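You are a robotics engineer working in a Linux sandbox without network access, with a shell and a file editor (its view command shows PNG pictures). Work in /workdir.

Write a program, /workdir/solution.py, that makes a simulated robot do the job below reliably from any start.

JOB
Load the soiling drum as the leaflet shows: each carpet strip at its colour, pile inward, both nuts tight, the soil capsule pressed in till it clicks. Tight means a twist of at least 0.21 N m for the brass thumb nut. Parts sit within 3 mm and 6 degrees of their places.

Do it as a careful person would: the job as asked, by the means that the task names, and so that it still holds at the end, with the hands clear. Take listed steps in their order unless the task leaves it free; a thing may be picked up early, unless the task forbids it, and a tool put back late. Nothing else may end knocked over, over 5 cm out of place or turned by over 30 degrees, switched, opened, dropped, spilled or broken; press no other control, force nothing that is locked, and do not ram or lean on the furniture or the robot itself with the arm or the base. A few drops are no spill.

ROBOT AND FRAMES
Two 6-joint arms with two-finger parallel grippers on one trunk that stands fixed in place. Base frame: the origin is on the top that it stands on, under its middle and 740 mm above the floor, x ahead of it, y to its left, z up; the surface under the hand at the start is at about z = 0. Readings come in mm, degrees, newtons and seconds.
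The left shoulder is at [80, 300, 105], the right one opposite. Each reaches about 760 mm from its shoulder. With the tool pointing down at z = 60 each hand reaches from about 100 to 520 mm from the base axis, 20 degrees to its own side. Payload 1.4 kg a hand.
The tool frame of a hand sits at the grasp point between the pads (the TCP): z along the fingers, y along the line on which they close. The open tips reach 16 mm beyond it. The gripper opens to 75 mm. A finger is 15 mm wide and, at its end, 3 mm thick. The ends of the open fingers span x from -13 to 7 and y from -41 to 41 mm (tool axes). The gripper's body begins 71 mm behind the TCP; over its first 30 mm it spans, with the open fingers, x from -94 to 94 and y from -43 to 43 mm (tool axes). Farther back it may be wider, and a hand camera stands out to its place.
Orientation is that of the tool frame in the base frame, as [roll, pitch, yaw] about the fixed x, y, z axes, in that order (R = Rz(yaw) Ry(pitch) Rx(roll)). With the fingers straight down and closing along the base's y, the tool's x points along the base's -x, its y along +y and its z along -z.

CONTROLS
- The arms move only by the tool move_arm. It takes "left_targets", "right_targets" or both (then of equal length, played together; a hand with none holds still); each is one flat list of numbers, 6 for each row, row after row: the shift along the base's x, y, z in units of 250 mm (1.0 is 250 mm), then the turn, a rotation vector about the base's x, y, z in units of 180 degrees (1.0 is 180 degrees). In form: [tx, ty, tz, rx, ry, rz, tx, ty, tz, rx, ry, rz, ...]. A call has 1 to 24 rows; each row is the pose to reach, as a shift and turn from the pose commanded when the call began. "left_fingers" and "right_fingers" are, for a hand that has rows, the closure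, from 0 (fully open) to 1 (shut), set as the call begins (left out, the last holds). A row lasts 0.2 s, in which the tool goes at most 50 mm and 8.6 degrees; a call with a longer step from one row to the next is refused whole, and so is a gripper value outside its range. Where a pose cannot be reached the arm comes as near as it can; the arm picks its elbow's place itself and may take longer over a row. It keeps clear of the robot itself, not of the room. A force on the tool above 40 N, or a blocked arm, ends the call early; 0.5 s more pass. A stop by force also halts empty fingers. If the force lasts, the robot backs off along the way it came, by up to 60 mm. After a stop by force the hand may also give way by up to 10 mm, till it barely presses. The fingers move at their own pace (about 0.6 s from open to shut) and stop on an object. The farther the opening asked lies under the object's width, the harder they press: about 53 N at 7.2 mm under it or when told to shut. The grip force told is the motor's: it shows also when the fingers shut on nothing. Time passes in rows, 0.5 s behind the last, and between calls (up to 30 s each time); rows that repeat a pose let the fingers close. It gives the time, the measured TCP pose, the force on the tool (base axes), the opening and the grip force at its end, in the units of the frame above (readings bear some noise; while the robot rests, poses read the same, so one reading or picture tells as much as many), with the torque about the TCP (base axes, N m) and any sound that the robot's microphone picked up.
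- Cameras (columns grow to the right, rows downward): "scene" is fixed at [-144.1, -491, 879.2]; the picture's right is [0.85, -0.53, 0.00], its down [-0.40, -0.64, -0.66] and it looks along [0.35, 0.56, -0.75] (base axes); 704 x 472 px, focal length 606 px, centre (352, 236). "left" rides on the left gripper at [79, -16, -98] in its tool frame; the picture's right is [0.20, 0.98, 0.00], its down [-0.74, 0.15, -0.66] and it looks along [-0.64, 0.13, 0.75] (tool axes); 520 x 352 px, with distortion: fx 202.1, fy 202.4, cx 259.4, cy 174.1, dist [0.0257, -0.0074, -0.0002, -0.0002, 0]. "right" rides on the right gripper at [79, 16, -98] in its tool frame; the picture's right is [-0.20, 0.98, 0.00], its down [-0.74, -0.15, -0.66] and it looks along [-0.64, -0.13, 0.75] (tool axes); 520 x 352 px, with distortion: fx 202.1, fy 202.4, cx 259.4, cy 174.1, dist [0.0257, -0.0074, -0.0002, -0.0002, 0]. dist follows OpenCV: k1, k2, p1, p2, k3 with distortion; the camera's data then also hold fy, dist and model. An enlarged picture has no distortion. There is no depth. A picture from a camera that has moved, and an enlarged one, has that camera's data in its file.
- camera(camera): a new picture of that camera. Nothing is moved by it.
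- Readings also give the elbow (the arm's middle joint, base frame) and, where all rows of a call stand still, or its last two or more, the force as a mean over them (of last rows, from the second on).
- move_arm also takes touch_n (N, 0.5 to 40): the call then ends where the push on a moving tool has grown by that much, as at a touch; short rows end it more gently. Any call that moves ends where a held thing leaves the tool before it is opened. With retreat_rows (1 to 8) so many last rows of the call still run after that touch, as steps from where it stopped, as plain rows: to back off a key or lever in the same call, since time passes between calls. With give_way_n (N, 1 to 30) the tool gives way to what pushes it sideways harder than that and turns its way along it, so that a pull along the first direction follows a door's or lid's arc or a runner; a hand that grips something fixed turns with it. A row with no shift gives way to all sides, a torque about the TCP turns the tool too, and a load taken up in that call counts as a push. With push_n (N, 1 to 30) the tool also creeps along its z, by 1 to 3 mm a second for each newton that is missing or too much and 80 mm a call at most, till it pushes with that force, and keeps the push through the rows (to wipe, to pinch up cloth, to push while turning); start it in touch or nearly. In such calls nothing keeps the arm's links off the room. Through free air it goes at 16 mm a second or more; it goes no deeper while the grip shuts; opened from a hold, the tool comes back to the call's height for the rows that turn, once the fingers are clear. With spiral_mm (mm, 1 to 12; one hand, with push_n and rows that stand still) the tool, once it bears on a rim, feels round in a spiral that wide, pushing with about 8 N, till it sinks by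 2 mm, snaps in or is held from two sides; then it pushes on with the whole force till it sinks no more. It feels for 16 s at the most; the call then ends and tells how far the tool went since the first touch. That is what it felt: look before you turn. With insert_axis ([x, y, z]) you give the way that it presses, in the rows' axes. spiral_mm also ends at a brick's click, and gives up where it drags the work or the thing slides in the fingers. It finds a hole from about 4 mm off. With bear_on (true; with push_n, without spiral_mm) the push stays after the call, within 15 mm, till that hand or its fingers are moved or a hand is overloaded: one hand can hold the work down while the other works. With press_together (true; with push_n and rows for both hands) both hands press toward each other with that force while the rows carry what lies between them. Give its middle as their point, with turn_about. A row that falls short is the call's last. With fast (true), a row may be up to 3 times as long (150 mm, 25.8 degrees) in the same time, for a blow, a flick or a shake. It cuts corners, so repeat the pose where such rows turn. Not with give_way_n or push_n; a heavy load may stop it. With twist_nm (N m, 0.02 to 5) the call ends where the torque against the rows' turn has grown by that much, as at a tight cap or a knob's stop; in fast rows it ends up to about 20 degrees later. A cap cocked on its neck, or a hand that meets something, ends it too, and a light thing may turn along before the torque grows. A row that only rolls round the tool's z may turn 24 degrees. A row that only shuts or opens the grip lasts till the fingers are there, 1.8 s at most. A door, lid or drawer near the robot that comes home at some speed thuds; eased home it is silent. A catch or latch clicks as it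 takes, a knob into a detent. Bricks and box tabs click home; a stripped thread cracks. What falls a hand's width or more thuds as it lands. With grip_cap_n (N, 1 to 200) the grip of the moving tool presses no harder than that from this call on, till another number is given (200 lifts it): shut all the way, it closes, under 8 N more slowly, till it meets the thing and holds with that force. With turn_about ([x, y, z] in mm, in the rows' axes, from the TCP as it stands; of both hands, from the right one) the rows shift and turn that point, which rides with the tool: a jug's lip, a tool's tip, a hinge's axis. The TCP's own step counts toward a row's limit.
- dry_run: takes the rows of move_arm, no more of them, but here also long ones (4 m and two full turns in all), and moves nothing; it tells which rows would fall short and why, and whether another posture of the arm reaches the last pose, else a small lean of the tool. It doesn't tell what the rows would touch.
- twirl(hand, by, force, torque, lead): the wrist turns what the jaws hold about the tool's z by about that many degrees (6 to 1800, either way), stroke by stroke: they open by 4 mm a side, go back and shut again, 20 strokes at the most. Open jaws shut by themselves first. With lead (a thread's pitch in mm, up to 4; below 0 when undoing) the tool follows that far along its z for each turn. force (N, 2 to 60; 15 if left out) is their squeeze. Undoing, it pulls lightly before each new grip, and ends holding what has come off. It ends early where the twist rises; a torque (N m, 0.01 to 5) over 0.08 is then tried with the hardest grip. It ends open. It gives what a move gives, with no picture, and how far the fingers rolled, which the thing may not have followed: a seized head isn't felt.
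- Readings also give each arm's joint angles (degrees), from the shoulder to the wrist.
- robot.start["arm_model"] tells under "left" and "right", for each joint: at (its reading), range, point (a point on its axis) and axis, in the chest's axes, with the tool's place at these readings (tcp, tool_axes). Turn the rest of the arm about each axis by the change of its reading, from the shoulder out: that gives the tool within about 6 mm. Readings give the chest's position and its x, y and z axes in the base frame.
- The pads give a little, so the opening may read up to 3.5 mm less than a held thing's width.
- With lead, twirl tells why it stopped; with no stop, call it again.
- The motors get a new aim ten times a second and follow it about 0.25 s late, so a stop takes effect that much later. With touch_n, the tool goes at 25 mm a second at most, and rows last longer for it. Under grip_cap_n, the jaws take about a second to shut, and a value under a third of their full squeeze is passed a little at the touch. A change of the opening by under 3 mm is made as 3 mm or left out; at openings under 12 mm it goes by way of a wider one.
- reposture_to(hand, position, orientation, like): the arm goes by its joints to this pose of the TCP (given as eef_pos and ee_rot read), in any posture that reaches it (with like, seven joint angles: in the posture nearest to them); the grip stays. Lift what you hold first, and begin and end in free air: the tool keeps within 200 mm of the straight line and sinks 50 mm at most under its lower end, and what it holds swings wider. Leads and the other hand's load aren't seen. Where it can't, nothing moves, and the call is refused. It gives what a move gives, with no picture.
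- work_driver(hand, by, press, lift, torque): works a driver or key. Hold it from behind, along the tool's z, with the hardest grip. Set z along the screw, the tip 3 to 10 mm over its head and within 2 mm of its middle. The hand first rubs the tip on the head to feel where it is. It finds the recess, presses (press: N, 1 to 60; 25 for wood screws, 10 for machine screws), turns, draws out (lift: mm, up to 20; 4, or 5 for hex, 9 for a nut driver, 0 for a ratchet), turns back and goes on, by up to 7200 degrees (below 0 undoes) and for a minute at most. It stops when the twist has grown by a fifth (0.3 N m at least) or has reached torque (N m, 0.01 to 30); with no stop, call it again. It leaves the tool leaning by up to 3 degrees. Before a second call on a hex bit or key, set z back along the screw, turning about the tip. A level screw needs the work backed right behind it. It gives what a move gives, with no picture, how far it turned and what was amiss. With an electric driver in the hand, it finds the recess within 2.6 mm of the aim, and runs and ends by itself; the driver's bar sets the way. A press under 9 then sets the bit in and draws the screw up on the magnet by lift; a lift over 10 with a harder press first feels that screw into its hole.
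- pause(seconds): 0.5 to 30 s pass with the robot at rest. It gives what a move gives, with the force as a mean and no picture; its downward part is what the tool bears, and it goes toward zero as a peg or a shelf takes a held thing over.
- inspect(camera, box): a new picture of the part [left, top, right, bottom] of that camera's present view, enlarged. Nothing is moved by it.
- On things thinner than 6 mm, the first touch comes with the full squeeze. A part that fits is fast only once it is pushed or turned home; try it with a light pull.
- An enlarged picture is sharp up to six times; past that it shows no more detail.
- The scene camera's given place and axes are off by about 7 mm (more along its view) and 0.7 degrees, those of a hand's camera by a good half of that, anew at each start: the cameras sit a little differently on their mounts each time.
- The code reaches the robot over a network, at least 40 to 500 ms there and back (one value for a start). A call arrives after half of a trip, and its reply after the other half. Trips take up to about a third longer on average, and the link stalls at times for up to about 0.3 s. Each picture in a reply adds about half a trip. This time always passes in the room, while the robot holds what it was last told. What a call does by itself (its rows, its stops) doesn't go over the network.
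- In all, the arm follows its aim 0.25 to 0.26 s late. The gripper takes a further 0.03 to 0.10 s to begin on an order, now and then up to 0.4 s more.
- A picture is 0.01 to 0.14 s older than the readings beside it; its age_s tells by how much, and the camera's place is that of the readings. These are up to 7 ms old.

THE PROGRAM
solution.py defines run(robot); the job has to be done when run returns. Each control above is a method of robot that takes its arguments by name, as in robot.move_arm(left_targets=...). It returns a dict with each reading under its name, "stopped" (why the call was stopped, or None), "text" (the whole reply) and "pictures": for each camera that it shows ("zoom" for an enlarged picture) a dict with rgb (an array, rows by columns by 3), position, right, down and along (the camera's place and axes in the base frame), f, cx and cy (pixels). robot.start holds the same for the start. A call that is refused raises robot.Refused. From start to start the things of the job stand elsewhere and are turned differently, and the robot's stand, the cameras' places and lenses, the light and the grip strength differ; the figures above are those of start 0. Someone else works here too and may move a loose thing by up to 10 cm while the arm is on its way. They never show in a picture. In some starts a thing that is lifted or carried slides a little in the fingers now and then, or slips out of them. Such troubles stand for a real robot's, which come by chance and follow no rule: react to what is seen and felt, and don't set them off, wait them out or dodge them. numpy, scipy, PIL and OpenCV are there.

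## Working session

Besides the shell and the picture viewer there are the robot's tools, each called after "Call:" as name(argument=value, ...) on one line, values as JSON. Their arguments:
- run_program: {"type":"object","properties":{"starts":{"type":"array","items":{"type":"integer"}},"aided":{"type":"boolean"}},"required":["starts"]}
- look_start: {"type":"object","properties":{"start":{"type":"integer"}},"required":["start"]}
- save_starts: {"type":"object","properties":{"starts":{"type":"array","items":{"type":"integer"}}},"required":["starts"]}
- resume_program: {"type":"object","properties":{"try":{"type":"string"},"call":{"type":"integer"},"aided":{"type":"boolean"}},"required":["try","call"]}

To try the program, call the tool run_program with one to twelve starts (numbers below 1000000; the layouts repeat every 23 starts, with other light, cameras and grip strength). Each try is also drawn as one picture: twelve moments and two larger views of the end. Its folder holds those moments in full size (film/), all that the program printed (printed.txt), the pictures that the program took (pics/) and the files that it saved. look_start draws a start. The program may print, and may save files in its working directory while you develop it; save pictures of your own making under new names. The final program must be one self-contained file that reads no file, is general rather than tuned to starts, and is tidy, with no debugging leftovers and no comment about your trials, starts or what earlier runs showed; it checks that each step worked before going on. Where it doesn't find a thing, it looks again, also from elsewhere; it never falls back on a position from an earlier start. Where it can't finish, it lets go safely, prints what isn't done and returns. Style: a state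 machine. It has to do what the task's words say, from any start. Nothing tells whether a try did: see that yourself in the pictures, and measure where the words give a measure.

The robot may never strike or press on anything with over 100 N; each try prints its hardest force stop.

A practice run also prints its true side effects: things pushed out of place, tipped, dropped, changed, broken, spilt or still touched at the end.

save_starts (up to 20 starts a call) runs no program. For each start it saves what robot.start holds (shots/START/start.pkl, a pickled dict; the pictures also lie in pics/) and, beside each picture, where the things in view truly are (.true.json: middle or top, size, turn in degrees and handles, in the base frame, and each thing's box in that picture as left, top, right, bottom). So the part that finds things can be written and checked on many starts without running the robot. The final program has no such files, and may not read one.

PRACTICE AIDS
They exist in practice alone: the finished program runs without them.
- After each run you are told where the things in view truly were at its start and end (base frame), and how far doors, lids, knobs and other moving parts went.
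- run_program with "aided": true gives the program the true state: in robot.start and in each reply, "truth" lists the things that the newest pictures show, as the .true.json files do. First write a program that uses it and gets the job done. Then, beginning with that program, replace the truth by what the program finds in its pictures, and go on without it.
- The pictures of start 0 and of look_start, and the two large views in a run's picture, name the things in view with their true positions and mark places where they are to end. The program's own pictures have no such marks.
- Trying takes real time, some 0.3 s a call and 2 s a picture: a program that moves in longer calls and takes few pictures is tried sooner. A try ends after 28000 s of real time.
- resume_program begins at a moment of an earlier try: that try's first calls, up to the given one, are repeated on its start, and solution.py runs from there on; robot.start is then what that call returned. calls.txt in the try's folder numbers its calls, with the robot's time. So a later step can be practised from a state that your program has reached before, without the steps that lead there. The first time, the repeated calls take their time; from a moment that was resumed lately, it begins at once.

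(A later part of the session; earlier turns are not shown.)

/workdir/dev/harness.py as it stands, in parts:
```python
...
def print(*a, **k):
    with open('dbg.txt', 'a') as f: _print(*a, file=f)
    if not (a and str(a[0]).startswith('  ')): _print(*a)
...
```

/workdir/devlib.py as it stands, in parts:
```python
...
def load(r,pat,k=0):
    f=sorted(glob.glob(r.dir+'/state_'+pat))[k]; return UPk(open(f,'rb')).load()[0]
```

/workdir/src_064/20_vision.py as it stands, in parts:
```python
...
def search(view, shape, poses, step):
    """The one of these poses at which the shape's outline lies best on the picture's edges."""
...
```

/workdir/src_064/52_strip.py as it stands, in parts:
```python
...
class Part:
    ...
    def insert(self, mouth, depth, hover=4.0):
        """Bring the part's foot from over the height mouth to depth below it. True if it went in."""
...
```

Call:
run_program(starts=[212,198,222,223,224,225,226,227,228,229,230,231])

```text
start 212: the program ran to its end; ended at 1247 s after 680 calls; force stops 0; side effects: none; picture: runs/064_start212/film.png
truly, at the start (base frame, mm): cream carpet strip middle [312.0, 285.0, 48.0], turned -90.0 degrees; red carpet strip middle [312.0, 375.0, 48.0], turned -90.0 degrees; cream carpet strip middle [358.0, 285.0, 48.0], turned -90.0 degrees; red carpet strip middle [358.0, 375.0, 48.0], turned -90.0 degrees; cream carpet strip middle [404.0, 285.0, 48.0], turned -90.0 degrees; red carpet strip middle [404.0, 375.0, 48.0], turned -90.0 degrees; studded tumbler middle [167.0, -215.0, 19.0], turned -61.0 degrees; orange seal ring middle [316.0, 555.0, 8.0], turned -93.0 degrees; clear drum lid middle [365.0, -140.0, 17.0], turned -90.0 degrees; brass thumb nut middle [94.0, 19.0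, 10.0], turned -66.0 degrees; brass thumb nut middle [234.0, -78.0, 10.0], turned -106.0 degrees; soil capsule middle [240.0, 440.0, 34.0], turned -90.0 degrees; notebook middle [575.0, -370.0, 7.0], turned -86.0 degrees; soiling drum middle [295.0, 110.0, 61.0], turned -90.0 degrees; leaflet middle [586.0, 57.0, 133.0], turned -90.0 degrees
truly, at the end (base frame, mm): cream carpet strip middle [269.0, 66.0, 49.0], turned 150.0 degrees; red carpet strip middle [244.0, 111.0, 49.0], turned 90.0 degrees; cream carpet strip middle [269.0, 154.0, 49.0], turned 30.0 degrees; red carpet strip middle [321.0, 66.0, 49.0], turned -150.0 degrees; cream carpet strip middle [346.0, 110.0, 49.0], turned -90.0 degrees; red carpet strip middle [320.0, 155.0, 49.0], turned -30.0 degrees; studded tumbler middle [295.0, 109.0, 25.0], turned 34.0 degrees; orange seal ring middle [294.0, 110.0, 86.0], turned -174.0 degrees; clear drum lid middle [294.0, 109.0, 111.0], turned -90.0 degrees; brass thumb nut middle [295.0, 197.0, 112.0], turned 61.0 degrees; brass thumb nut middle [295.0, 23.0, 112.0], turned -77.0 degrees; soil capsule middle [294.0, 109.0, 118.0], turned -170.0 degrees; soiling drum middle [295.0, 110.0, 61.0], turned -90.0 degrees; notebook middle [575.0, -370.0, 7.0], turned -86.0 degrees
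The drum is loaded

start 198: the program ran to its end; ended at 1055 s after 667 calls; force stops 0; side effects: none; picture: runs/064_start198/film.png
truly, at the start (base frame, mm): cream carpet strip middle [312.0, 285.0, 48.0], turned -90.0 degrees; red carpet strip middle [312.0, 375.0, 48.0], turned -90.0 degrees; cream carpet strip middle [358.0, 285.0, 48.0], turned -90.0 degrees; red carpet strip middle [358.0, 375.0, 48.0], turned -90.0 degrees; cream carpet strip middle [404.0, 285.0, 48.0], turned -90.0 degrees; red carpet strip middle [404.0, 375.0, 48.0], turned -90.0 degrees; studded tumbler middle [163.0, -220.0, 19.0], turned -116.0 degrees; orange seal ring middle [362.0, 510.0, 8.0], turned -94.0 degrees; clear drum lid middle [376.0, -156.0, 17.0], turned -90.0 degrees; brass thumb nut middle [89.0, 2.0, 10.0], turned -67.0 degrees; brass thumb nut middle [228.0, -72.0, 10.0], turned -125.0 degrees; soil capsule middle [240.0, 440.0, 34.0], turned -90.0 degrees; leaflet middle [592.0, 180.0, 133.0], turned -90.0 degrees; notebook middle [575.0, -370.0, 7.0], turned -86.0 degrees; soiling drum middle [295.0, 110.0, 61.0], turned -90.0 degrees
truly, at the end (base frame, mm): cream carpet strip middle [269.0, 66.0, 49.0], turned 150.0 degrees; red carpet strip middle [244.0, 111.0, 49.0], turned 90.0 degrees; cream carpet strip middle [269.0, 154.0, 49.0], turned 30.0 degrees; red carpet strip middle [320.0, 65.0, 49.0], turned -150.0 degrees; cream carpet strip middle [346.0, 111.0, 49.0], turned -90.0 degrees; red carpet strip middle [321.0, 154.0, 49.0], turned -30.0 degrees; studded tumbler middle [294.0, 111.0, 25.0], turned -90.0 degrees; orange seal ring middle [295.0, 110.0, 86.0], turned -163.0 degrees; clear drum lid middle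 [295.0, 109.0, 111.0], turned -90.0 degrees; brass thumb nut middle [295.0, 197.0, 112.0], turned 16.0 degrees; brass thumb nut middle [295.0, 23.0, 112.0], turned -102.0 degrees; soil capsule middle [296.0, 109.0, 118.0], turned -166.0 degrees; soiling drum middle [295.0, 110.0, 61.0], turned -90.0 degrees; notebook middle [575.0, -370.0, 7.0], turned -86.0 degrees; leaflet middle [592.0, 180.0, 133.0], turned -90.0 degrees
The drum is loaded

start 222: the program ran to its end; ended at 1055 s after 725 calls; force stops 0; side effects: none; picture: runs/064_start222/film.png
truly, at the start (base frame, mm): cream carpet strip middle [312.0, 285.0, 48.0], turned -90.0 degrees; red carpet strip middle [312.0, 375.0, 48.0], turned -90.0 degrees; cream carpet strip middle [358.0, 285.0, 48.0], turned -90.0 degrees; red carpet strip middle [358.0, 375.0, 48.0], turned -90.0 degrees; cream carpet strip middle [404.0, 285.0, 48.0], turned -90.0 degrees; red carpet strip middle [404.0, 375.0, 48.0], turned -90.0 degrees; studded tumbler middle [138.0, -210.0, 19.0], turned -88.0 degrees; orange seal ring middle [393.0, 552.0, 8.0], turned -96.0 degrees; clear drum lid middle [375.0, -149.0, 17.0], turned -92.0 degrees; brass thumb nut middle [129.0, -18.0, 10.0], turned -54.0 degrees; brass thumb nut middle [232.0, -174.0, 10.0], turned -112.0 degrees; soil capsule middle [240.0, 440.0, 34.0], turned -90.0 degrees; notebook middle [575.0, -370.0, 7.0], turned -86.0 degrees; soiling drum middle [295.0, 110.0, 61.0], turned -90.0 degrees; leaflet middle [591.0, 135.0, 133.0], turned -90.0 degrees
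truly, at the end (base frame, mm): cream carpet strip middle [269.0, 66.0, 49.0], turned 150.0 degrees; red carpet strip middle [244.0, 110.0, 49.0], turned 90.0 degrees; cream carpet strip middle [269.0, 154.0, 49.0], turned 30.0 degrees; red carpet strip middle [320.0, 65.0, 49.0], turned -150.0 degrees; cream carpet strip middle [346.0, 110.0, 49.0], turned -90.0 degrees; red carpet strip middle [321.0, 154.0, 49.0], turned -30.0 degrees; studded tumbler middle [294.0, 111.0, 25.0], turned -91.0 degrees; orange seal ring middle [294.0, 110.0, 86.0], turned -168.0 degrees; clear drum lid middle [295.0, 110.0, 111.0], turned -90.0 degrees; brass thumb nut middle [295.0, 197.0, 112.0], turned -70.0 degrees; brass thumb nut middle [295.0, 23.0, 112.0], turned -83.0 degrees; soil capsule middle [295.0, 110.0, 118.0], turned -170.0 degrees; soiling drum middle [295.0, 110.0, 61.0], turned -90.0 degrees; notebook middle [575.0, -370.0, 7.0], turned -86.0 degrees; leaflet middle [591.0, 135.0, 133.0], turned -90.0 degrees
tumbler, find: it cannot be gripped where it lies
tumbler, find: it cannot be gripped where it lies
tumbler, find: it cannot be gripped where it lies
tumbler, find: it cannot be gripped where it lies
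tumbler, find: it cannot be gripped where it lies
tumbler, find: it cannot be gripped where it lies
lid, place: it slipped out of the hand
lid, check: it is not in its place
The drum is loaded

start 223: the program ran to its end; ended at 1040 s after 617 calls; force stops 0; side effects: none; picture: runs/064_start223/film.png
truly, at the start (base frame, mm): cream carpet strip middle [312.0, 285.0, 48.0], turned -90.0 degrees; red carpet strip middle [312.0, 375.0, 48.0], turned -90.0 degrees; cream carpet strip middle [358.0, 285.0, 48.0], turned -90.0 degrees; red carpet strip middle [358.0, 375.0, 48.0], turned -90.0 degrees; cream carpet strip middle [404.0, 285.0, 48.0], turned -90.0 degrees; red carpet strip middle [404.0, 375.0, 48.0], turned -90.0 degrees; studded tumbler middle [126.0, -91.0, 19.0], turned -128.0 degrees; orange seal ring middle [484.0, 533.0, 8.0], turned -109.0 degrees; clear drum lid middle [371.0, -138.0, 17.0], turned -88.0 degrees; brass thumb nut middle [213.0, -24.0, 10.0], turned -116.0 degrees; brass thumb nut middle [224.0, -130.0, 10.0], turned -95.0 degrees; soil capsule middle [240.0, 440.0, 34.0], turned -90.0 degrees; notebook middle [575.0, -370.0, 7.0], turned -86.0 degrees; soiling drum middle [295.0, 110.0, 61.0], turned -90.0 degrees; leaflet middle [588.0, 117.0, 133.0], turned -89.0 degrees
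truly, at the end (base frame, mm): cream carpet strip middle [269.0, 66.0, 49.0], turned 150.0 degrees; red carpet strip middle [244.0, 111.0, 49.0], turned 90.0 degrees; cream carpet strip middle [269.0, 154.0, 49.0], turned 30.0 degrees; red carpet strip middle [320.0, 65.0, 49.0], turned -150.0 degrees; cream carpet strip middle [346.0, 111.0, 49.0], turned -90.0 degrees; red carpet strip middle [320.0, 155.0, 49.0], turned -30.0 degrees; studded tumbler middle [295.0, 111.0, 25.0], turned -92.0 degrees; orange seal ring middle [296.0, 110.0, 86.0], turned -174.0 degrees; clear drum lid middle [296.0, 109.0, 111.0], turned -90.0 degrees; brass thumb nut middle [295.0, 197.0, 112.0], turned -145.0 degrees; brass thumb nut middle [295.0, 23.0, 112.0], turned -64.0 degrees; soil capsule middle [296.0, 109.0, 118.0], turned -171.0 degrees; soiling drum middle [295.0, 110.0, 61.0], turned -90.0 degrees; notebook middle [575.0, -370.0, 7.0], turned -86.0 degrees; leaflet middle [588.0, 117.0, 133.0], turned -89.0 degrees
The drum is loaded

start 224: the program ran to its end; ended at 1132 s after 639 calls; force stops 0; side effects: none; picture: runs/064_start224/film.png
truly, at the start (base frame, mm): cream carpet strip middle [312.0, 285.0, 48.0], turned -90.0 degrees; red carpet strip middle [312.0, 375.0, 48.0], turned -90.0 degrees; cream carpet strip middle [358.0, 285.0, 48.0], turned -90.0 degrees; red carpet strip middle [358.0, 375.0, 48.0], turned -90.0 degrees; cream carpet strip middle [404.0, 285.0, 48.0], turned -90.0 degrees; red carpet strip middle [404.0, 375.0, 48.0], turned -90.0 degrees; studded tumbler middle [186.0, -214.0, 19.0], turned -90.0 degrees; orange seal ring middle [473.0, 529.0, 8.0], turned -73.0 degrees; clear drum lid middle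 [365.0, -140.0, 17.0], turned -90.0 degrees; brass thumb nut middle [185.0, -68.0, 10.0], turned -109.0 degrees; brass thumb nut middle [87.0, -45.0, 10.0], turned -72.0 degrees; soil capsule middle [240.0, 440.0, 34.0], turned -90.0 degrees; notebook middle [575.0, -370.0, 7.0], turned -86.0 degrees; soiling drum middle [295.0, 110.0, 61.0], turned -90.0 degrees; leaflet middle [582.0, 146.0, 133.0], turned -90.0 degrees
truly, at the end (base frame, mm): cream carpet strip middle [269.0, 66.0, 49.0], turned 150.0 degrees; red carpet strip middle [244.0, 111.0, 49.0], turned 90.0 degrees; cream carpet strip middle [269.0, 154.0, 49.0], turned 30.0 degrees; red carpet strip middle [320.0, 66.0, 49.0], turned -150.0 degrees; cream carpet strip middle [346.0, 110.0, 49.0], turned -90.0 degrees; red carpet strip middle [320.0, 154.0, 49.0], turned -30.0 degrees; studded tumbler middle [295.0, 109.0, 25.0], turned 32.0 degrees; orange seal ring middle [296.0, 110.0, 86.0], turned -134.0 degrees; clear drum lid middle [296.0, 109.0, 111.0], turned -90.0 degrees; brass thumb nut middle [295.0, 23.0, 112.0], turned -81.0 degrees; brass thumb nut middle [295.0, 197.0, 112.0], turned -172.0 degrees; soil capsule middle [296.0, 109.0, 118.0], turned -167.0 degrees; soiling drum middle [295.0, 110.0, 61.0], turned -90.0 degrees; notebook middle [575.0, -370.0, 7.0], turned -86.0 degrees; leaflet middle [582.0, 146.0, 133.0], turned -90.0 degrees
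cream strip 3, pick: it slipped out of the hand
cream strip 3, check: it is not in its place
The drum is loaded

start 225: the program ran to its end; ended at 1195 s after 693 calls; force stops 0; side effects: none; picture: runs/064_start225/film.png
truly, at the start (base frame, mm): cream carpet strip middle [312.0, 285.0, 48.0], turned -90.0 degrees; red carpet strip middle [312.0, 375.0, 48.0], turned -90.0 degrees; cream carpet strip middle [358.0, 285.0, 48.0], turned -90.0 degrees; red carpet strip middle [358.0, 375.0, 48.0], turned -90.0 degrees; cream carpet strip middle [404.0, 285.0, 48.0], turned -90.0 degrees; red carpet strip middle [404.0, 375.0, 48.0], turned -90.0 degrees; studded tumbler middle [112.0, -163.0, 19.0], turned -83.0 degrees; orange seal ring middle [380.0, 523.0, 8.0], turned -96.0 degrees; clear drum lid middle [374.0, -133.0, 17.0], turned -89.0 degrees; brass thumb nut middle [93.0, 34.0, 10.0], turned -75.0 degrees; brass thumb nut middle [203.0, -28.0, 10.0], turned -123.0 degrees; soil capsule middle [240.0, 440.0, 34.0], turned -90.0 degrees; notebook middle [575.0, -370.0, 7.0], turned -86.0 degrees; soiling drum middle [295.0, 110.0, 61.0], turned -90.0 degrees; leaflet middle [588.0, 110.0, 133.0], turned -90.0 degrees
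truly, at the end (base frame, mm): cream carpet strip middle [269.0, 66.0, 49.0], turned 150.0 degrees; red carpet strip middle [244.0, 110.0, 49.0], turned 90.0 degrees; cream carpet strip middle [270.0, 154.0, 49.0], turned 30.0 degrees; red carpet strip middle [320.0, 65.0, 49.0], turned -150.0 degrees; cream carpet strip middle [346.0, 110.0, 49.0], turned -90.0 degrees; red carpet strip middle [321.0, 154.0, 49.0], turned -30.0 degrees; studded tumbler middle [295.0, 108.0, 25.0], turned 31.0 degrees; orange seal ring middle [295.0, 110.0, 86.0], turned -167.0 degrees; clear drum lid middle [294.0, 109.0, 111.0], turned -90.0 degrees; brass thumb nut middle [295.0, 197.0, 112.0], turned -143.0 degrees; brass thumb nut middle [295.0, 23.0, 112.0], turned -106.0 degrees; soil capsule middle [294.0, 109.0, 119.0], turned -170.0 degrees; soiling drum middle [295.0, 110.0, 61.0], turned -90.0 degrees; notebook middle [575.0, -370.0, 7.0], turned -86.0 degrees; leaflet middle [588.0, 110.0, 133.0], turned -90.0 degrees
The drum is loaded

start 226: the program ran to its end; ended at 992 s after 660 calls; force stops 0; side effects: none; picture: runs/064_start226/film.png
truly, at the start (base frame, mm): cream carpet strip middle [312.0, 285.0, 48.0], turned -90.0 degrees; red carpet strip middle [312.0, 375.0, 48.0], turned -90.0 degrees; cream carpet strip middle [358.0, 285.0, 48.0], turned -90.0 degrees; red carpet strip middle [358.0, 375.0, 48.0], turned -90.0 degrees; cream carpet strip middle [404.0, 285.0, 48.0], turned -90.0 degrees; red carpet strip middle [404.0, 375.0, 48.0], turned -90.0 degrees; studded tumbler middle [149.0, -141.0, 19.0], turned -74.0 degrees; orange seal ring middle [470.0, 517.0, 8.0], turned -85.0 degrees; clear drum lid middle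 [370.0, -158.0, 17.0], turned -93.0 degrees; brass thumb nut middle [226.0, -93.0, 10.0], turned -76.0 degrees; brass thumb nut middle [183.0, -34.0, 10.0], turned -110.0 degrees; soil capsule middle [240.0, 440.0, 34.0], turned -90.0 degrees; notebook middle [575.0, -370.0, 7.0], turned -86.0 degrees; soiling drum middle [295.0, 110.0, 61.0], turned -90.0 degrees; leaflet middle [588.0, 83.0, 133.0], turned -90.0 degrees
truly, at the end (base frame, mm): cream carpet strip middle [269.0, 66.0, 49.0], turned 150.0 degrees; red carpet strip middle [244.0, 110.0, 49.0], turned 90.0 degrees; cream carpet strip middle [269.0, 154.0, 49.0], turned 30.0 degrees; red carpet strip middle [320.0, 66.0, 49.0], turned -150.0 degrees; cream carpet strip middle [346.0, 111.0, 49.0], turned -90.0 degrees; red carpet strip middle [321.0, 154.0, 49.0], turned -30.0 degrees; studded tumbler middle [296.0, 109.0, 25.0], turned 30.0 degrees; orange seal ring middle [295.0, 111.0, 86.0], turned -124.0 degrees; clear drum lid middle [295.0, 110.0, 111.0], turned -90.0 degrees; brass thumb nut middle [295.0, 23.0, 112.0], turned -45.0 degrees; brass thumb nut middle [295.0, 197.0, 112.0], turned -140.0 degrees; soil capsule middle [295.0, 110.0, 118.0], turned -166.0 degrees; soiling drum middle [295.0, 110.0, 61.0], turned -90.0 degrees; notebook middle [575.0, -370.0, 7.0], turned -86.0 degrees
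seal ring, pick: it is no longer where it was
The drum is loaded

start 227: the program ran to its end; ended at 1004 s after 661 calls; force stops 0; side effects: none; picture: runs/064_start227/film.png
truly, at the start (base frame, mm): cream carpet strip middle [312.0, 285.0, 48.0], turned -90.0 degrees; red carpet strip middle [312.0, 375.0, 48.0], turned -90.0 degrees; cream carpet strip middle [358.0, 285.0, 48.0], turned -90.0 degrees; red carpet strip middle [358.0, 375.0, 48.0], turned -90.0 degrees; cream carpet strip middle [404.0, 285.0, 48.0], turned -90.0 degrees; red carpet strip middle [404.0, 375.0, 48.0], turned -90.0 degrees; studded tumbler middle [125.0, -185.0, 19.0], turned -99.0 degrees; orange seal ring middle [315.0, 567.0, 8.0], turned -92.0 degrees; clear drum lid middle [365.0, -140.0, 17.0], turned -90.0 degrees; brass thumb nut middle [200.0, -58.0, 10.0], turned -106.0 degrees; brass thumb nut middle [147.0, -90.0, 10.0], turned -51.0 degrees; soil capsule middle [240.0, 440.0, 34.0], turned -90.0 degrees; leaflet middle [563.0, 201.0, 133.0], turned -90.0 degrees; notebook middle [575.0, -370.0, 7.0], turned -86.0 degrees; soiling drum middle [295.0, 110.0, 61.0], turned -90.0 degrees
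truly, at the end (base frame, mm): cream carpet strip middle [269.0, 66.0, 49.0], turned 150.0 degrees; red carpet strip middle [244.0, 110.0, 49.0], turned 90.0 degrees; cream carpet strip middle [269.0, 155.0, 49.0], turned 30.0 degrees; red carpet strip middle [320.0, 65.0, 49.0], turned -150.0 degrees; cream carpet strip middle [346.0, 110.0, 49.0], turned -90.0 degrees; red carpet strip middle [321.0, 154.0, 49.0], turned -30.0 degrees; studded tumbler middle [294.0, 110.0, 25.0], turned -90.0 degrees; orange seal ring middle [296.0, 109.0, 86.0], turned -173.0 degrees; clear drum lid middle [295.0, 109.0, 111.0], turned -90.0 degrees; brass thumb nut middle [295.0, 23.0, 112.0], turned -73.0 degrees; brass thumb nut middle [295.0, 197.0, 112.0], turned -75.0 degrees; soil capsule middle [295.0, 109.0, 118.0], turned -168.0 degrees; soiling drum middle [295.0, 110.0, 61.0], turned -90.0 degrees; leaflet middle [563.0, 201.0, 133.0], turned -90.0 degrees; notebook middle [575.0, -370.0, 7.0], turned -86.0 degrees
The drum is loaded

start 228: the program ran to its end; ended at 997 s after 646 calls; force stops 0; side effects: none; picture: runs/064_start228/film.png
truly, at the start (base frame, mm): cream carpet strip middle [312.0, 285.0, 48.0], turned -90.0 degrees; red carpet strip middle [312.0, 375.0, 48.0], turned -90.0 degrees; cream carpet strip middle [358.0, 285.0, 48.0], turned -90.0 degrees; red carpet strip middle [358.0, 375.0, 48.0], turned -90.0 degrees; cream carpet strip middle [404.0, 285.0, 48.0], turned -90.0 degrees; red carpet strip middle [404.0, 375.0, 48.0], turned -90.0 degrees; studded tumbler middle [137.0, -224.0, 19.0], turned -91.0 degrees; orange seal ring middle [389.0, 564.0, 8.0], turned -94.0 degrees; clear drum lid middle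 [365.0, -140.0, 17.0], turned -90.0 degrees; brass thumb nut middle [156.0, -25.0, 10.0], turned -57.0 degrees; brass thumb nut middle [108.0, -109.0, 10.0], turned -98.0 degrees; soil capsule middle [240.0, 440.0, 34.0], turned -90.0 degrees; notebook middle [575.0, -370.0, 7.0], turned -86.0 degrees; soiling drum middle [295.0, 110.0, 61.0], turned -90.0 degrees; leaflet middle [584.0, 117.0, 133.0], turned -88.0 degrees
truly, at the end (base frame, mm): cream carpet strip middle [269.0, 66.0, 49.0], turned 150.0 degrees; red carpet strip middle [244.0, 110.0, 49.0], turned 90.0 degrees; cream carpet strip middle [269.0, 154.0, 49.0], turned 30.0 degrees; red carpet strip middle [320.0, 65.0, 49.0], turned -150.0 degrees; cream carpet strip middle [346.0, 110.0, 49.0], turned -90.0 degrees; red carpet strip middle [320.0, 155.0, 49.0], turned -30.0 degrees; studded tumbler middle [292.0, 112.0, 25.0], turned -90.0 degrees; orange seal ring middle [295.0, 109.0, 86.0], turned -168.0 degrees; clear drum lid middle [296.0, 109.0, 111.0], turned -90.0 degrees; brass thumb nut middle [295.0, 197.0, 112.0], turned -81.0 degrees; brass thumb nut middle [295.0, 23.0, 112.0], turned -56.0 degrees; soil capsule middle [296.0, 109.0, 118.0], turned -170.0 degrees; soiling drum middle [295.0, 110.0, 61.0], turned -90.0 degrees; notebook middle [575.0, -370.0, 7.0], turned -86.0 degrees; leaflet middle [584.0, 117.0, 133.0], turned -88.0 degrees
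The drum is loaded

start 229: the program ran to its end; ended at 977 s after 607 calls; force stops 0; side effects: none; picture: runs/064_start229/film.png
truly, at the start (base frame, mm): cream carpet strip middle [312.0, 285.0, 48.0], turned -90.0 degrees; red carpet strip middle [312.0, 375.0, 48.0], turned -90.0 degrees; cream carpet strip middle [358.0, 285.0, 48.0], turned -90.0 degrees; red carpet strip middle [358.0, 375.0, 48.0], turned -90.0 degrees; cream carpet strip middle [404.0, 285.0, 48.0], turned -90.0 degrees; red carpet strip middle [404.0, 375.0, 48.0], turned -90.0 degrees; studded tumbler middle [208.0, -227.0, 19.0], turned -63.0 degrees; orange seal ring middle [440.0, 520.0, 8.0], turned -81.0 degrees; clear drum lid middle [365.0, -140.0, 17.0], turned -90.0 degrees; brass thumb nut middle [126.0, 26.0, 10.0], turned -94.0 degrees; brass thumb nut middle [139.0, -116.0, 10.0], turned -106.0 degrees; soil capsule middle [240.0, 440.0, 34.0], turned -90.0 degrees; notebook middle [575.0, -370.0, 7.0], turned -86.0 degrees; soiling drum middle [295.0, 110.0, 61.0], turned -90.0 degrees; leaflet middle [579.0, 113.0, 133.0], turned -90.0 degrees
truly, at the end (base frame, mm): cream carpet strip middle [269.0, 66.0, 49.0], turned 150.0 degrees; red carpet strip middle [244.0, 110.0, 49.0], turned 90.0 degrees; cream carpet strip middle [269.0, 154.0, 49.0], turned 30.0 degrees; red carpet strip middle [320.0, 65.0, 49.0], turned -150.0 degrees; cream carpet strip middle [346.0, 111.0, 49.0], turned -90.0 degrees; red carpet strip middle [321.0, 155.0, 49.0], turned -30.0 degrees; studded tumbler middle [294.0, 111.0, 25.0], turned -89.0 degrees; orange seal ring middle [296.0, 110.0, 86.0], turned -146.0 degrees; clear drum lid middle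 [296.0, 110.0, 111.0], turned -90.0 degrees; brass thumb nut middle [295.0, 197.0, 112.0], turned -115.0 degrees; brass thumb nut middle [295.0, 23.0, 112.0], turned -59.0 degrees; soil capsule middle [296.0, 110.0, 118.0], turned -167.0 degrees; soiling drum middle [295.0, 110.0, 61.0], turned -90.0 degrees; notebook middle [575.0, -370.0, 7.0], turned -86.0 degrees; leaflet middle [579.0, 113.0, 133.0], turned -90.0 degrees
The drum is loaded

start 230: the program ran to its end; ended at 1146 s after 620 calls; force stops 0; side effects: none; picture: runs/064_start230/film.png
truly, at the start (base frame, mm): cream carpet strip middle [312.0, 285.0, 48.0], turned -90.0 degrees; red carpet strip middle [312.0, 375.0, 48.0], turned -90.0 degrees; cream carpet strip middle [358.0, 285.0, 48.0], turned -90.0 degrees; red carpet strip middle [358.0, 375.0, 48.0], turned -90.0 degrees; cream carpet strip middle [404.0, 285.0, 48.0], turned -90.0 degrees; red carpet strip middle [404.0, 375.0, 48.0], turned -90.0 degrees; studded tumbler middle [182.0, -219.0, 19.0], turned -75.0 degrees; orange seal ring middle [385.0, 550.0, 8.0], turned -78.0 degrees; clear drum lid middle [365.0, -140.0, 17.0], turned -90.0 degrees; brass thumb nut middle [187.0, -66.0, 10.0], turned -84.0 degrees; brass thumb nut middle [127.0, -92.0, 10.0], turned -62.0 degrees; soil capsule middle [240.0, 440.0, 34.0], turned -90.0 degrees; leaflet middle [557.0, 214.0, 133.0], turned -91.0 degrees; notebook middle [575.0, -370.0, 7.0], turned -86.0 degrees; soiling drum middle [295.0, 110.0, 61.0], turned -90.0 degrees
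truly, at the end (base frame, mm): cream carpet strip middle [269.0, 66.0, 49.0], turned 150.0 degrees; red carpet strip middle [244.0, 110.0, 49.0], turned 90.0 degrees; cream carpet strip middle [269.0, 154.0, 49.0], turned 30.0 degrees; red carpet strip middle [320.0, 65.0, 49.0], turned -150.0 degrees; cream carpet strip middle [346.0, 110.0, 49.0], turned -90.0 degrees; red carpet strip middle [321.0, 154.0, 49.0], turned -30.0 degrees; studded tumbler middle [295.0, 110.0, 25.0], turned -89.0 degrees; orange seal ring middle [295.0, 109.0, 86.0], turned -159.0 degrees; clear drum lid middle [294.0, 110.0, 111.0], turned -90.0 degrees; brass thumb nut middle [295.0, 23.0, 112.0], turned -48.0 degrees; brass thumb nut middle [295.0, 197.0, 112.0], turned -87.0 degrees; soil capsule middle [294.0, 110.0, 118.0], turned -168.0 degrees; soiling drum middle [295.0, 110.0, 61.0], turned -90.0 degrees; leaflet middle [557.0, 214.0, 133.0], turned -91.0 degrees; notebook middle [575.0, -370.0, 7.0], turned -86.0 degrees
seal ring, pick: it is no longer where it was
The drum is loaded

start 231: the program ran to its end; ended at 969 s after 638 calls; force stops 0; side effects: none; picture: runs/064_start231/film.png
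truly, at the start (base frame, mm): cream carpet strip middle [312.0, 285.0, 48.0], turned -90.0 degrees; red carpet strip middle [312.0, 375.0, 48.0], turned -90.0 degrees; cream carpet strip middle [358.0, 285.0, 48.0], turned -90.0 degrees; red carpet strip middle [358.0, 375.0, 48.0], turned -90.0 degrees; cream carpet strip middle [404.0, 285.0, 48.0], turned -90.0 degrees; red carpet strip middle [404.0, 375.0, 48.0], turned -90.0 degrees; studded tumbler middle [125.0, -109.0, 19.0], turned -118.0 degrees; orange seal ring middle [383.0, 538.0, 8.0], turned -92.0 degrees; clear drum lid middle [374.0, -139.0, 17.0], turned -91.0 degrees; brass thumb nut middle [138.0, 39.0, 10.0], turned -102.0 degrees; brass thumb nut middle [239.0, -129.0, 10.0], turned -107.0 degrees; soil capsule middle [240.0, 440.0, 34.0], turned -90.0 degrees; notebook middle [575.0, -370.0, 7.0], turned -86.0 degrees; soiling drum middle [295.0, 110.0, 61.0], turned -90.0 degrees; leaflet middle [588.0, 110.0, 133.0], turned -90.0 degrees
truly, at the end (base frame, mm): cream carpet strip middle [269.0, 66.0, 49.0], turned 150.0 degrees; red carpet strip middle [244.0, 110.0, 49.0], turned 90.0 degrees; cream carpet strip middle [269.0, 154.0, 49.0], turned 30.0 degrees; red carpet strip middle [321.0, 65.0, 49.0], turned -150.0 degrees; cream carpet strip middle [346.0, 110.0, 49.0], turned -90.0 degrees; red carpet strip middle [321.0, 154.0, 49.0], turned -30.0 degrees; studded tumbler middle [294.0, 111.0, 25.0], turned -90.0 degrees; orange seal ring middle [295.0, 110.0, 86.0], turned -163.0 degrees; clear drum lid middle [294.0, 109.0, 111.0], turned -90.0 degrees; brass thumb nut middle [295.0, 23.0, 112.0], turned -66.0 degrees; brass thumb nut middle [295.0, 197.0, 112.0],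 turned -130.0 degrees; soil capsule middle [294.0, 109.0, 118.0], turned -171.0 degrees; soiling drum middle [295.0, 110.0, 61.0], turned -90.0 degrees; notebook middle [575.0, -370.0, 7.0], turned -86.0 degrees; leaflet middle [588.0, 110.0, 133.0], turned -90.0 degrees
The drum is loaded
```

```bash
cd /workdir && awk '/^class Tumbler/,/^class Ring/' src/54_loose.py; grep -n "def comes_down_to" -A14 src/40_arm.py; grep -n "def keeps_clear" -A16 src/40_arm.py; head -c 600 runs/064_start222/calls.txt; ls runs/064_start222/pics | wc -l
```

```text
class Tumbler(LoosePart):
    name = "tumbler"
    widths = (34, 48)
    shape = staticmethod(tumbler_shape)
    size = 30.0
    turn = 56
    opening = 62.0
    LEAN = 23.0
    LOWEST_HAND_Z = 51.0

    def spots(self, view):
        return middles(blobs(view, merged(colour_mask(view, "yellow", 0.5), 9), TUMBLER_Z, 750, 3500))

    def across(self, yaw, lean):
        """The grasp across the upper balls at this heading in the tumbler's frame."""
        middle = 7.25 * np.cos(np.radians(3 * (yaw - 60))) * heading(yaw) + UP * BALLS[0, 2]
        return self.lying @ pinch(middle, yaw, lean, 12.5)

    def grasps(self):
        for lean in (self.LEAN, self.LEAN + 5, self.LEAN - 5):
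            for arm in self.arms:
                for yaw in (60, 180, 300):
                    yield arm, self.across(yaw, lean)

    def rough_grasps(self):
        for lean, askew, yaw in grid((0, 12, 24, 34), (0, 30, 10, -10, 20, -20), range(0, 360, 60)):
            for arm in self.arms:
                yield arm, self.across(yaw + askew, lean)

    def measure(self):
        """See how the tumbler sits in the fingers."""
        view = self.arm.look(apply(self.carried, grid((-35, 35), (-35, 35), (0, 40))))
        start = search(view, tumbler_shape, around(self.carried, 1.5, 3, 3, 3, (0,), span(8, 4), span(8, 4)), 1.5)
        fit = Fit([(view, tumbler_shape)], self.carried, (2, 2, 2, 6, 6, 4), (3, 2, 1, 0.7), start)
        dbg('held', P6(inv(self.carried) @ fit.T), round(fit.share, 2), self.arm.width)
        if fit.share > 0.5:
            self.held = inv(self.arm.tool) @ fit.T

    def approach(self):
        """The hand's heading in the drum: the balls then lie as in the leaflet, and the camera misses the studs."""
        drum = self.bench.drum
        yaws = bearing(drum[:3, 0]) + np.array([76.5, 196.5, 316.5])
        return yaws[np.abs(wrap(yaws - self.arm.azimuth(drum[:3, 3]))).argmin()]

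    def over(self, z):
        """The tool pose that has the tumbler on the drum's axis with its lowest point at the height z."""
        middle = apply(self.bench.drum, UP * z)
        askew = wrap(bearing((pinch((0, 0, 0), 0, self.LEAN) @ self.held)[:3, 0]) - 60, 120)
        tool = pinch((0, 0, 0), self.approach() - np.clip(askew, -16, 8), self.LEAN, 0)
        foot, balls = (tool @ self.held)[:3, 3], apply(tool @ self.held, BALLS)
        return self.arm.eased(pose(middle) @ at(-foot[0], -foot[1], BALL_R - balls[:, 2].min()) @ tool, middle)

    def sink_to(self, target):
        """Steer to this pose inside the drum by the sight of the drum."""
        arm = self.arm
        if arm.tool[2, 3] > target[2, 3] + 15:
            arm.lower(at(z=11) @ target)
            self.bench.glance(arm)
        strain = np.zeros(6)
        for _ in range(4):
            strain += arm.settle(target, 0.8, 3)
            held_up = norm(strain[:3]) > 10
            if held_up:
                arm.glide(nudged(arm.tool, -0.7 * strain))
            self.bench.glance(arm)
            dbg('sunk', arm.force, gap(target, arm.tool), arm.tool[2, 3], norm(strain[:3]))
            if held_up or norm(gap(arm.tool @ at(z=25), target @ at(z=25))[:2]) < 1.1:
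                break
        if arm.tool[2, 3] > target[2, 3] + 9:
            raise Trouble("the hand does not get down into the drum")

    def set_down(self):
        """Let go just over the floor. The fingers would bear on the strips if the hand went any lower."""
        self.sink_to(self.over(FLOOR_Z + max(2.5, self.LOWEST_HAND_Z - self.over(FLOOR_Z)[2, 3])))
        dbg('lag', self.arm.force, P6(inv(self.bench.drum) @ self.carried), self.arm.tool[2, 3])
        self.let_go(4.5)
        self.arm.lift(50)

    def place(self):
        arm = self.arm
        arm.rise(self.carry_z)
        arm.travel(self.over(STUD_TOP + 15))
        arm.glide(self.over(STUD_TOP - 15))
        self.bench.sight_drum(arm)
        self.measure()
        arm.settle(self.over(FLANGE_Z), 1.5, 2)
        self.set_down()

    def check(self):
        self.bench.overview()
        floor = self.bench.drum @ at(z=FLOOR_Z)
        view = self.bench.left.look(self.extent(floor, 20)).tints(0.4)
        start = search(view, tumbler_shape, around(floor, 2, 18, 18, 0, span(self.turn, 8)), 2)
        fit = Fit([(view, tumbler_shape)], start, (5, 5, 0.5, 0.5, 0.5, 5), (3, 2, 2), contrast=4)
        dbg('check', P6(inv(floor) @ fit.T), fit.hits, round(fit.share, 2))
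        self.seen = at(z=FLOOR_Z - fit.T[2, 3]) @ upright(fit.T) if fit.share > 0.42 else None
        return self.seen is not None and norm(gap(floor, self.seen)[:2]) < 2.3

    def mend(self):
        """Take it again and set it in the middle. Turned toward a corner, the fingers get down far enough."""
        if self.seen is None:
            return False
        arm = self.arm = self.bench.left
        askew = wrap(bearing(self.seen[:3, 0]) + 60 - self.approach(), 120)
        pair = apply(self.seen, UP * BALLS[0, 2]) + 7.25 * heading(self.approach() + askew)
        yaw, mouth = self.approach() + 13.5, apply(self.bench.drum, UP * (FLOOR_Z + STRIP_LENGTH))
        middle = mouth + 7 * heading(yaw) + UP * (pair[2] - mouth[2])
        if abs(askew) > 15 or norm(pair - middle) > 9:
            raise Trouble("it lies where the fingers cannot take it")
        swing = np.degrees(np.cross(pair - middle, UP) / (mouth[2] - pair[2]))
        grasp = pose(mouth, swing) @ pose(-mouth) @ pinch(middle, yaw, self.LEAN + 2, 12.5)
        arm.travel(arm.eased(at(z=95) @ grasp))
        arm.grip(47)
        self.sink_to(grasp)
        if not self.widths[0] < arm.grip(0, 20.0) < self.widths[1]:
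            raise Trouble("the grip missed")
        self.held = at(y=-apply(inv(arm.tool), pair)[1]) @ inv(arm.tool) @ self.seen
        dbg('pinched', arm.width, apply(self.held, BALLS[::2]).ravel())
        arm.shift(UP * 5)
        self.set_down()
        return True


class Ring(LoosePart):
185:    def comes_down_to(self, T):
186-        """Whether the tool can come straight down to this pose, keeping its lean for the last part."""
187-        if not self.reaches(T, at(z=18) @ T, margin=3):
188-            return False
189-        try:
190-            return all(tilt_of(self.raised(T, z)) < 60 for z in (T[2, 3] + 55, SAFE_Z + 10))
191-        except OutOfReach:
192-            return False
193-
194-    def keeps_clear(self, T):
195-        """Whether the robot lets this arm come near its own body as far as this pose needs, and a little more."""
196-        goals = [self.joints_for(P, 0.0) for P in (self.raised(T, SAFE_Z), at(z=20) @ T, T)]
197-        if any(q is None for q in goals):
198-            return False
199-        path = list(self.chain.forward(np.vstack([np.linspace(self.q, goals[0], 5), goals[1:]]))[0])
194:    def keeps_clear(self, T):
195-        """Whether the robot lets this arm come near its own body as far as this pose needs, and a little more."""
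196-        goals = [self.joints_for(P, 0.0) for P in (self.raised(T, SAFE_Z), at(z=20) @ T, T)]
197-        if any(q is None for q in goals):
198-            return False
199-        path = list(self.chain.forward(np.vstack([np.linspace(self.q, goals[0], 5), goals[1:]]))[0])
200-        path += [at(x, y, -5) @ path[-1] for x, y in grid((-4, 4), (-4, 4))]
201-        text = self.rig.ask("dry_run", **self.targets([gap(self.reading, P) for P in path[1:]]))["text"]
202-        short = re.search(r"short: row ([\d, ]+)", text)
203-        return short is None or max(map(int, re.findall(r"\d+", short[1]))) < 5
204-
205-    # ---- moving
206-
207-    def targets(self, rows):
208-        return {self.side + "_targets": (np.asarray(rows, float) / ([250.0] * 3 + [180.0] * 3)).ravel().tolist()}
209-
210-    def send(self, rows, **options):
1 1.4 s move_arm
2 3.4 s move_arm
3 4.6 s move_arm
4 6.8 s move_arm
5 9.7 s move_arm
6 11.7 s move_arm
7 11.8 s inspect
8 13.7 s move_arm
9 13.8 s inspect
10 14.9 s move_arm
11 17.9 s move_arm
12 20.8 s move_arm
13 22.8 s move_arm
14 22.9 s inspect
15 24.9 s move_arm
16 24.9 s inspect
17 26.0 s move_arm
18 29.0 s move_arm
19 31.6 s move_arm
20 31.6 s camera
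21 34.2 s move_arm
22 34.3 s camera
23 35.6 s inspect
24 38.6 s move_arm
25 38.7 s inspect
26 42.5 s move_arm
27 42.6 s inspect
28 45.0 s move_arm
29 45.1 s inspect
30 48.3 s move_arm
31 48.4 s inspect
32 51.3 s move_arm
33 54.9 s move_arm
304
```

View /workdir/runs/064_start228/film.png

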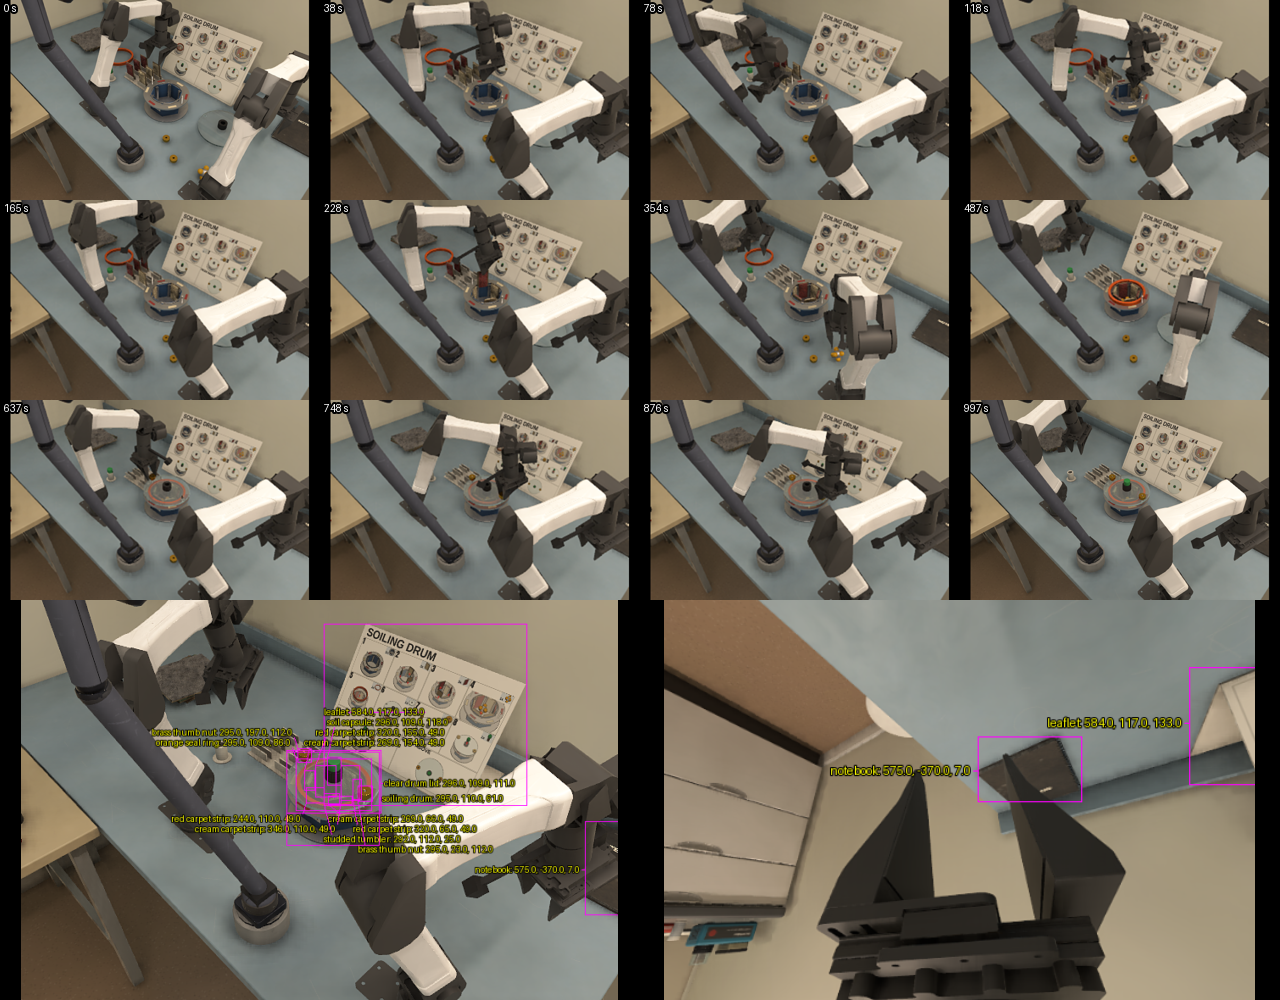

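```bash
cd /workdir && cat > dev/tumtab.py <<'E'
import sys; sys.path.insert(0,'.')
import glob,pickle,re,numpy as np
np.set_printoptions(precision=1,suppress=True)
for f in sorted(sum((glob.glob('runs/%s_*/dbg.txt'%b) for b in sys.argv[1:]),[])):
    d=f.rsplit('/',1)[0]
    try: log=pickle.load(open(d+'/log.pkl','rb'))
    except Exception: continue
    part=None
    for l in open(f):
        m=re.search(r'== (\w+) (.*)',l)
        if m: part=m[2].strip()
        m=re.search(r'\[(\d+) \d+s\] check \[(.*?)\] (\d+) (\S+)',l)
        if m and part=='tumbler':
            n=int(m[1]); v=np.array(m[2].split(),float)
            tr=[e[4]['truth'] for e in log if e[0]=='call' and e[1]<=n and 'truth' in e[4]]
            if not tr: continue
            t=[x for x in tr[-1] if 'tumbler' in x['name']]; dr=[x for x in tr[-1] if 'soiling' in x['name']]
            if not t: continue
            t=t[0]
            c=np.array(t['centre'][:2])-(295,110)
            print(d[5:],n,'seen',v[:2],'|%.1f|'%np.hypot(*v[:2]),'yaw %.0f'%v[5],m[3],m[4],'true',c,'|%.1f|'%np.hypot(*c),round(t['yaw']),t.get('size'))
E
python3 dev/tumtab.py 05 060 063 058 059 054 055 053 052 | cut -c1-170; python3 - <<'E'
import json,glob
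j=json.load(open(glob.glob('/workdir/shots/0/pics/*scene.true.json')[0]))
for t in (j if isinstance(j,list) else j.get('things',j)):
    if 'tumbler' in str(t): print(t)
E
```

```text
060_start449 244 seen [ 1.4 -0.7] |1.6| yaw 15 59 1.0 true [0. 0.] |0.0| -90 [57.0, 57.0, 52.0]
060_start450 269 seen [-1.  -1.5] |1.8| yaw 15 55 1.0 true [-2.  0.] |2.0| -90 [57.0, 57.0, 52.0]
060_start451 247 seen [-0.2 -0.2] |0.3| yaw 16 55 1.0 true [-1.  1.] |1.4| -89 [57.0, 57.0, 52.0]
060_start452 267 seen [-0.1 -1.9] |1.9| yaw 15 55 1.0 true [-1. -1.] |1.4| -90 [57.0, 57.0, 52.0]
060_start453 244 seen [-0.2 -0.7] |0.8| yaw 15 56 1.0 true [-1.  0.] |1.0| -90 [57.0, 57.0, 52.0]
060_start454 237 seen [-0.2 -0.4] |0.5| yaw 15 54 0.98 true [-1. -1.] |1.4| 30 [57.0, 57.0, 52.0]
060_start455 275 seen [ 2.  -1.5] |2.5| yaw 14 54 0.96 true [ 1. -2.] |2.2| 29 [57.0, 57.0, 52.0]
060_start455 307 seen [1.9 1.2] |2.3| yaw 16 55 0.98 true [1. 0.] |1.0| 31 [57.0, 57.0, 52.0]
060_start456 259 seen [ 0.5 -0.1] |0.5| yaw 15 55 1.0 true [ 0. -1.] |1.0| 30 [57.0, 57.0, 52.0]
060_start457 274 seen [-0.4 -0.7] |0.8| yaw 15 55 1.0 true [-1.  0.] |1.0| -90 [57.0, 57.0, 52.0]
060_start458 278 seen [ 0.8 -0.3] |0.9| yaw 14 55 1.0 true [ 0. -1.] |1.0| 29 [57.0, 57.0, 52.0]
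060_start459 252 seen [ 0.4 -1.7] |1.7| yaw 13 55 1.0 true [-1. -1.] |1.4| -92 [57.0, 57.0, 52.0]
060_start460 274 seen [ 1.1 -1.1] |1.6| yaw 16 53 0.96 true [0. 0.] |0.0| -89 [57.0, 57.0, 52.0]
063_start461 84 seen [ 0.2 -0.5] |0.5| yaw 17 55 1.0 true [-1.  0.] |1.0| -88 [57.0, 57.0, 52.0]
063_start462 86 seen [0.4 0.6] |0.7| yaw 17 55 1.0 true [-1.  1.] |1.4| -88 [57.0, 57.0, 52.0]
063_start463 86 seen [ 1.6 -1.1] |1.9| yaw 16 55 1.0 true [1. 0.] |1.0| -89 [57.0, 57.0, 52.0]
063_start464 84 seen [0.9 0.2] |0.9| yaw 16 54 0.98 true [ 0. -1.] |1.0| 31 [57.0, 57.0, 52.0]
063_start465 91 seen [-0.  -0.3] |0.3| yaw 17 55 1.0 true [-1. -1.] |1.4| 32 [57.0, 57.0, 52.0]
063_start466 83 seen [ 0.7 -0. ] |0.7| yaw 16 55 1.0 true [ 0. -1.] |1.0| 31 [57.0, 57.0, 52.0]
063_start467 102 seen [ 0.7 -0.1] |0.7| yaw 19 55 1.0 true [0. 1.] |1.0| -86 [57.0, 57.0, 52.0]
063_start468 113 seen [ 0.3 -1. ] |1.0| yaw 16 54 0.98 true [-1.  0.] |1.0| -89 [57.0, 57.0, 52.0]
063_start469 87 seen [-0.4 -0.5] |0.6| yaw 17 55 1.0 true [-1. -1.] |1.4| 32 [57.0, 57.0, 52.0]
063_start470 85 seen [ 0.3 -0.7] |0.8| yaw 16 55 1.0 true [ 0. -1.] |1.0| 31 [57.0, 57.0, 52.0]
063_start474 83 seen [1.3 0.3] |1.4| yaw 16 55 1.0 true [0. 1.] |1.0| -89 [57.0, 57.0, 52.0]
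063_start478 120 seen [ 1.6 -1.9] |2.5| yaw 19 55 1.0 true [ 1. -3.] |3.2| 34 [57.0, 57.0, 52.0]
063_start478 141 seen [ 0.3 -0.2] |0.3| yaw 15 55 1.0 true [ 0. -1.] |1.0| 30 [57.0, 57.0, 52.0]
{'name': 'studded tumbler', 'centre': [182.0, -219.0, 19.0], 'size': [57.0, 57.0, 52.0], 'yaw': -75.0, 'tilt': 0, 'foot_top_z': [-7.0, 45.0], 'box': [424, 386, 449, 414]}
```

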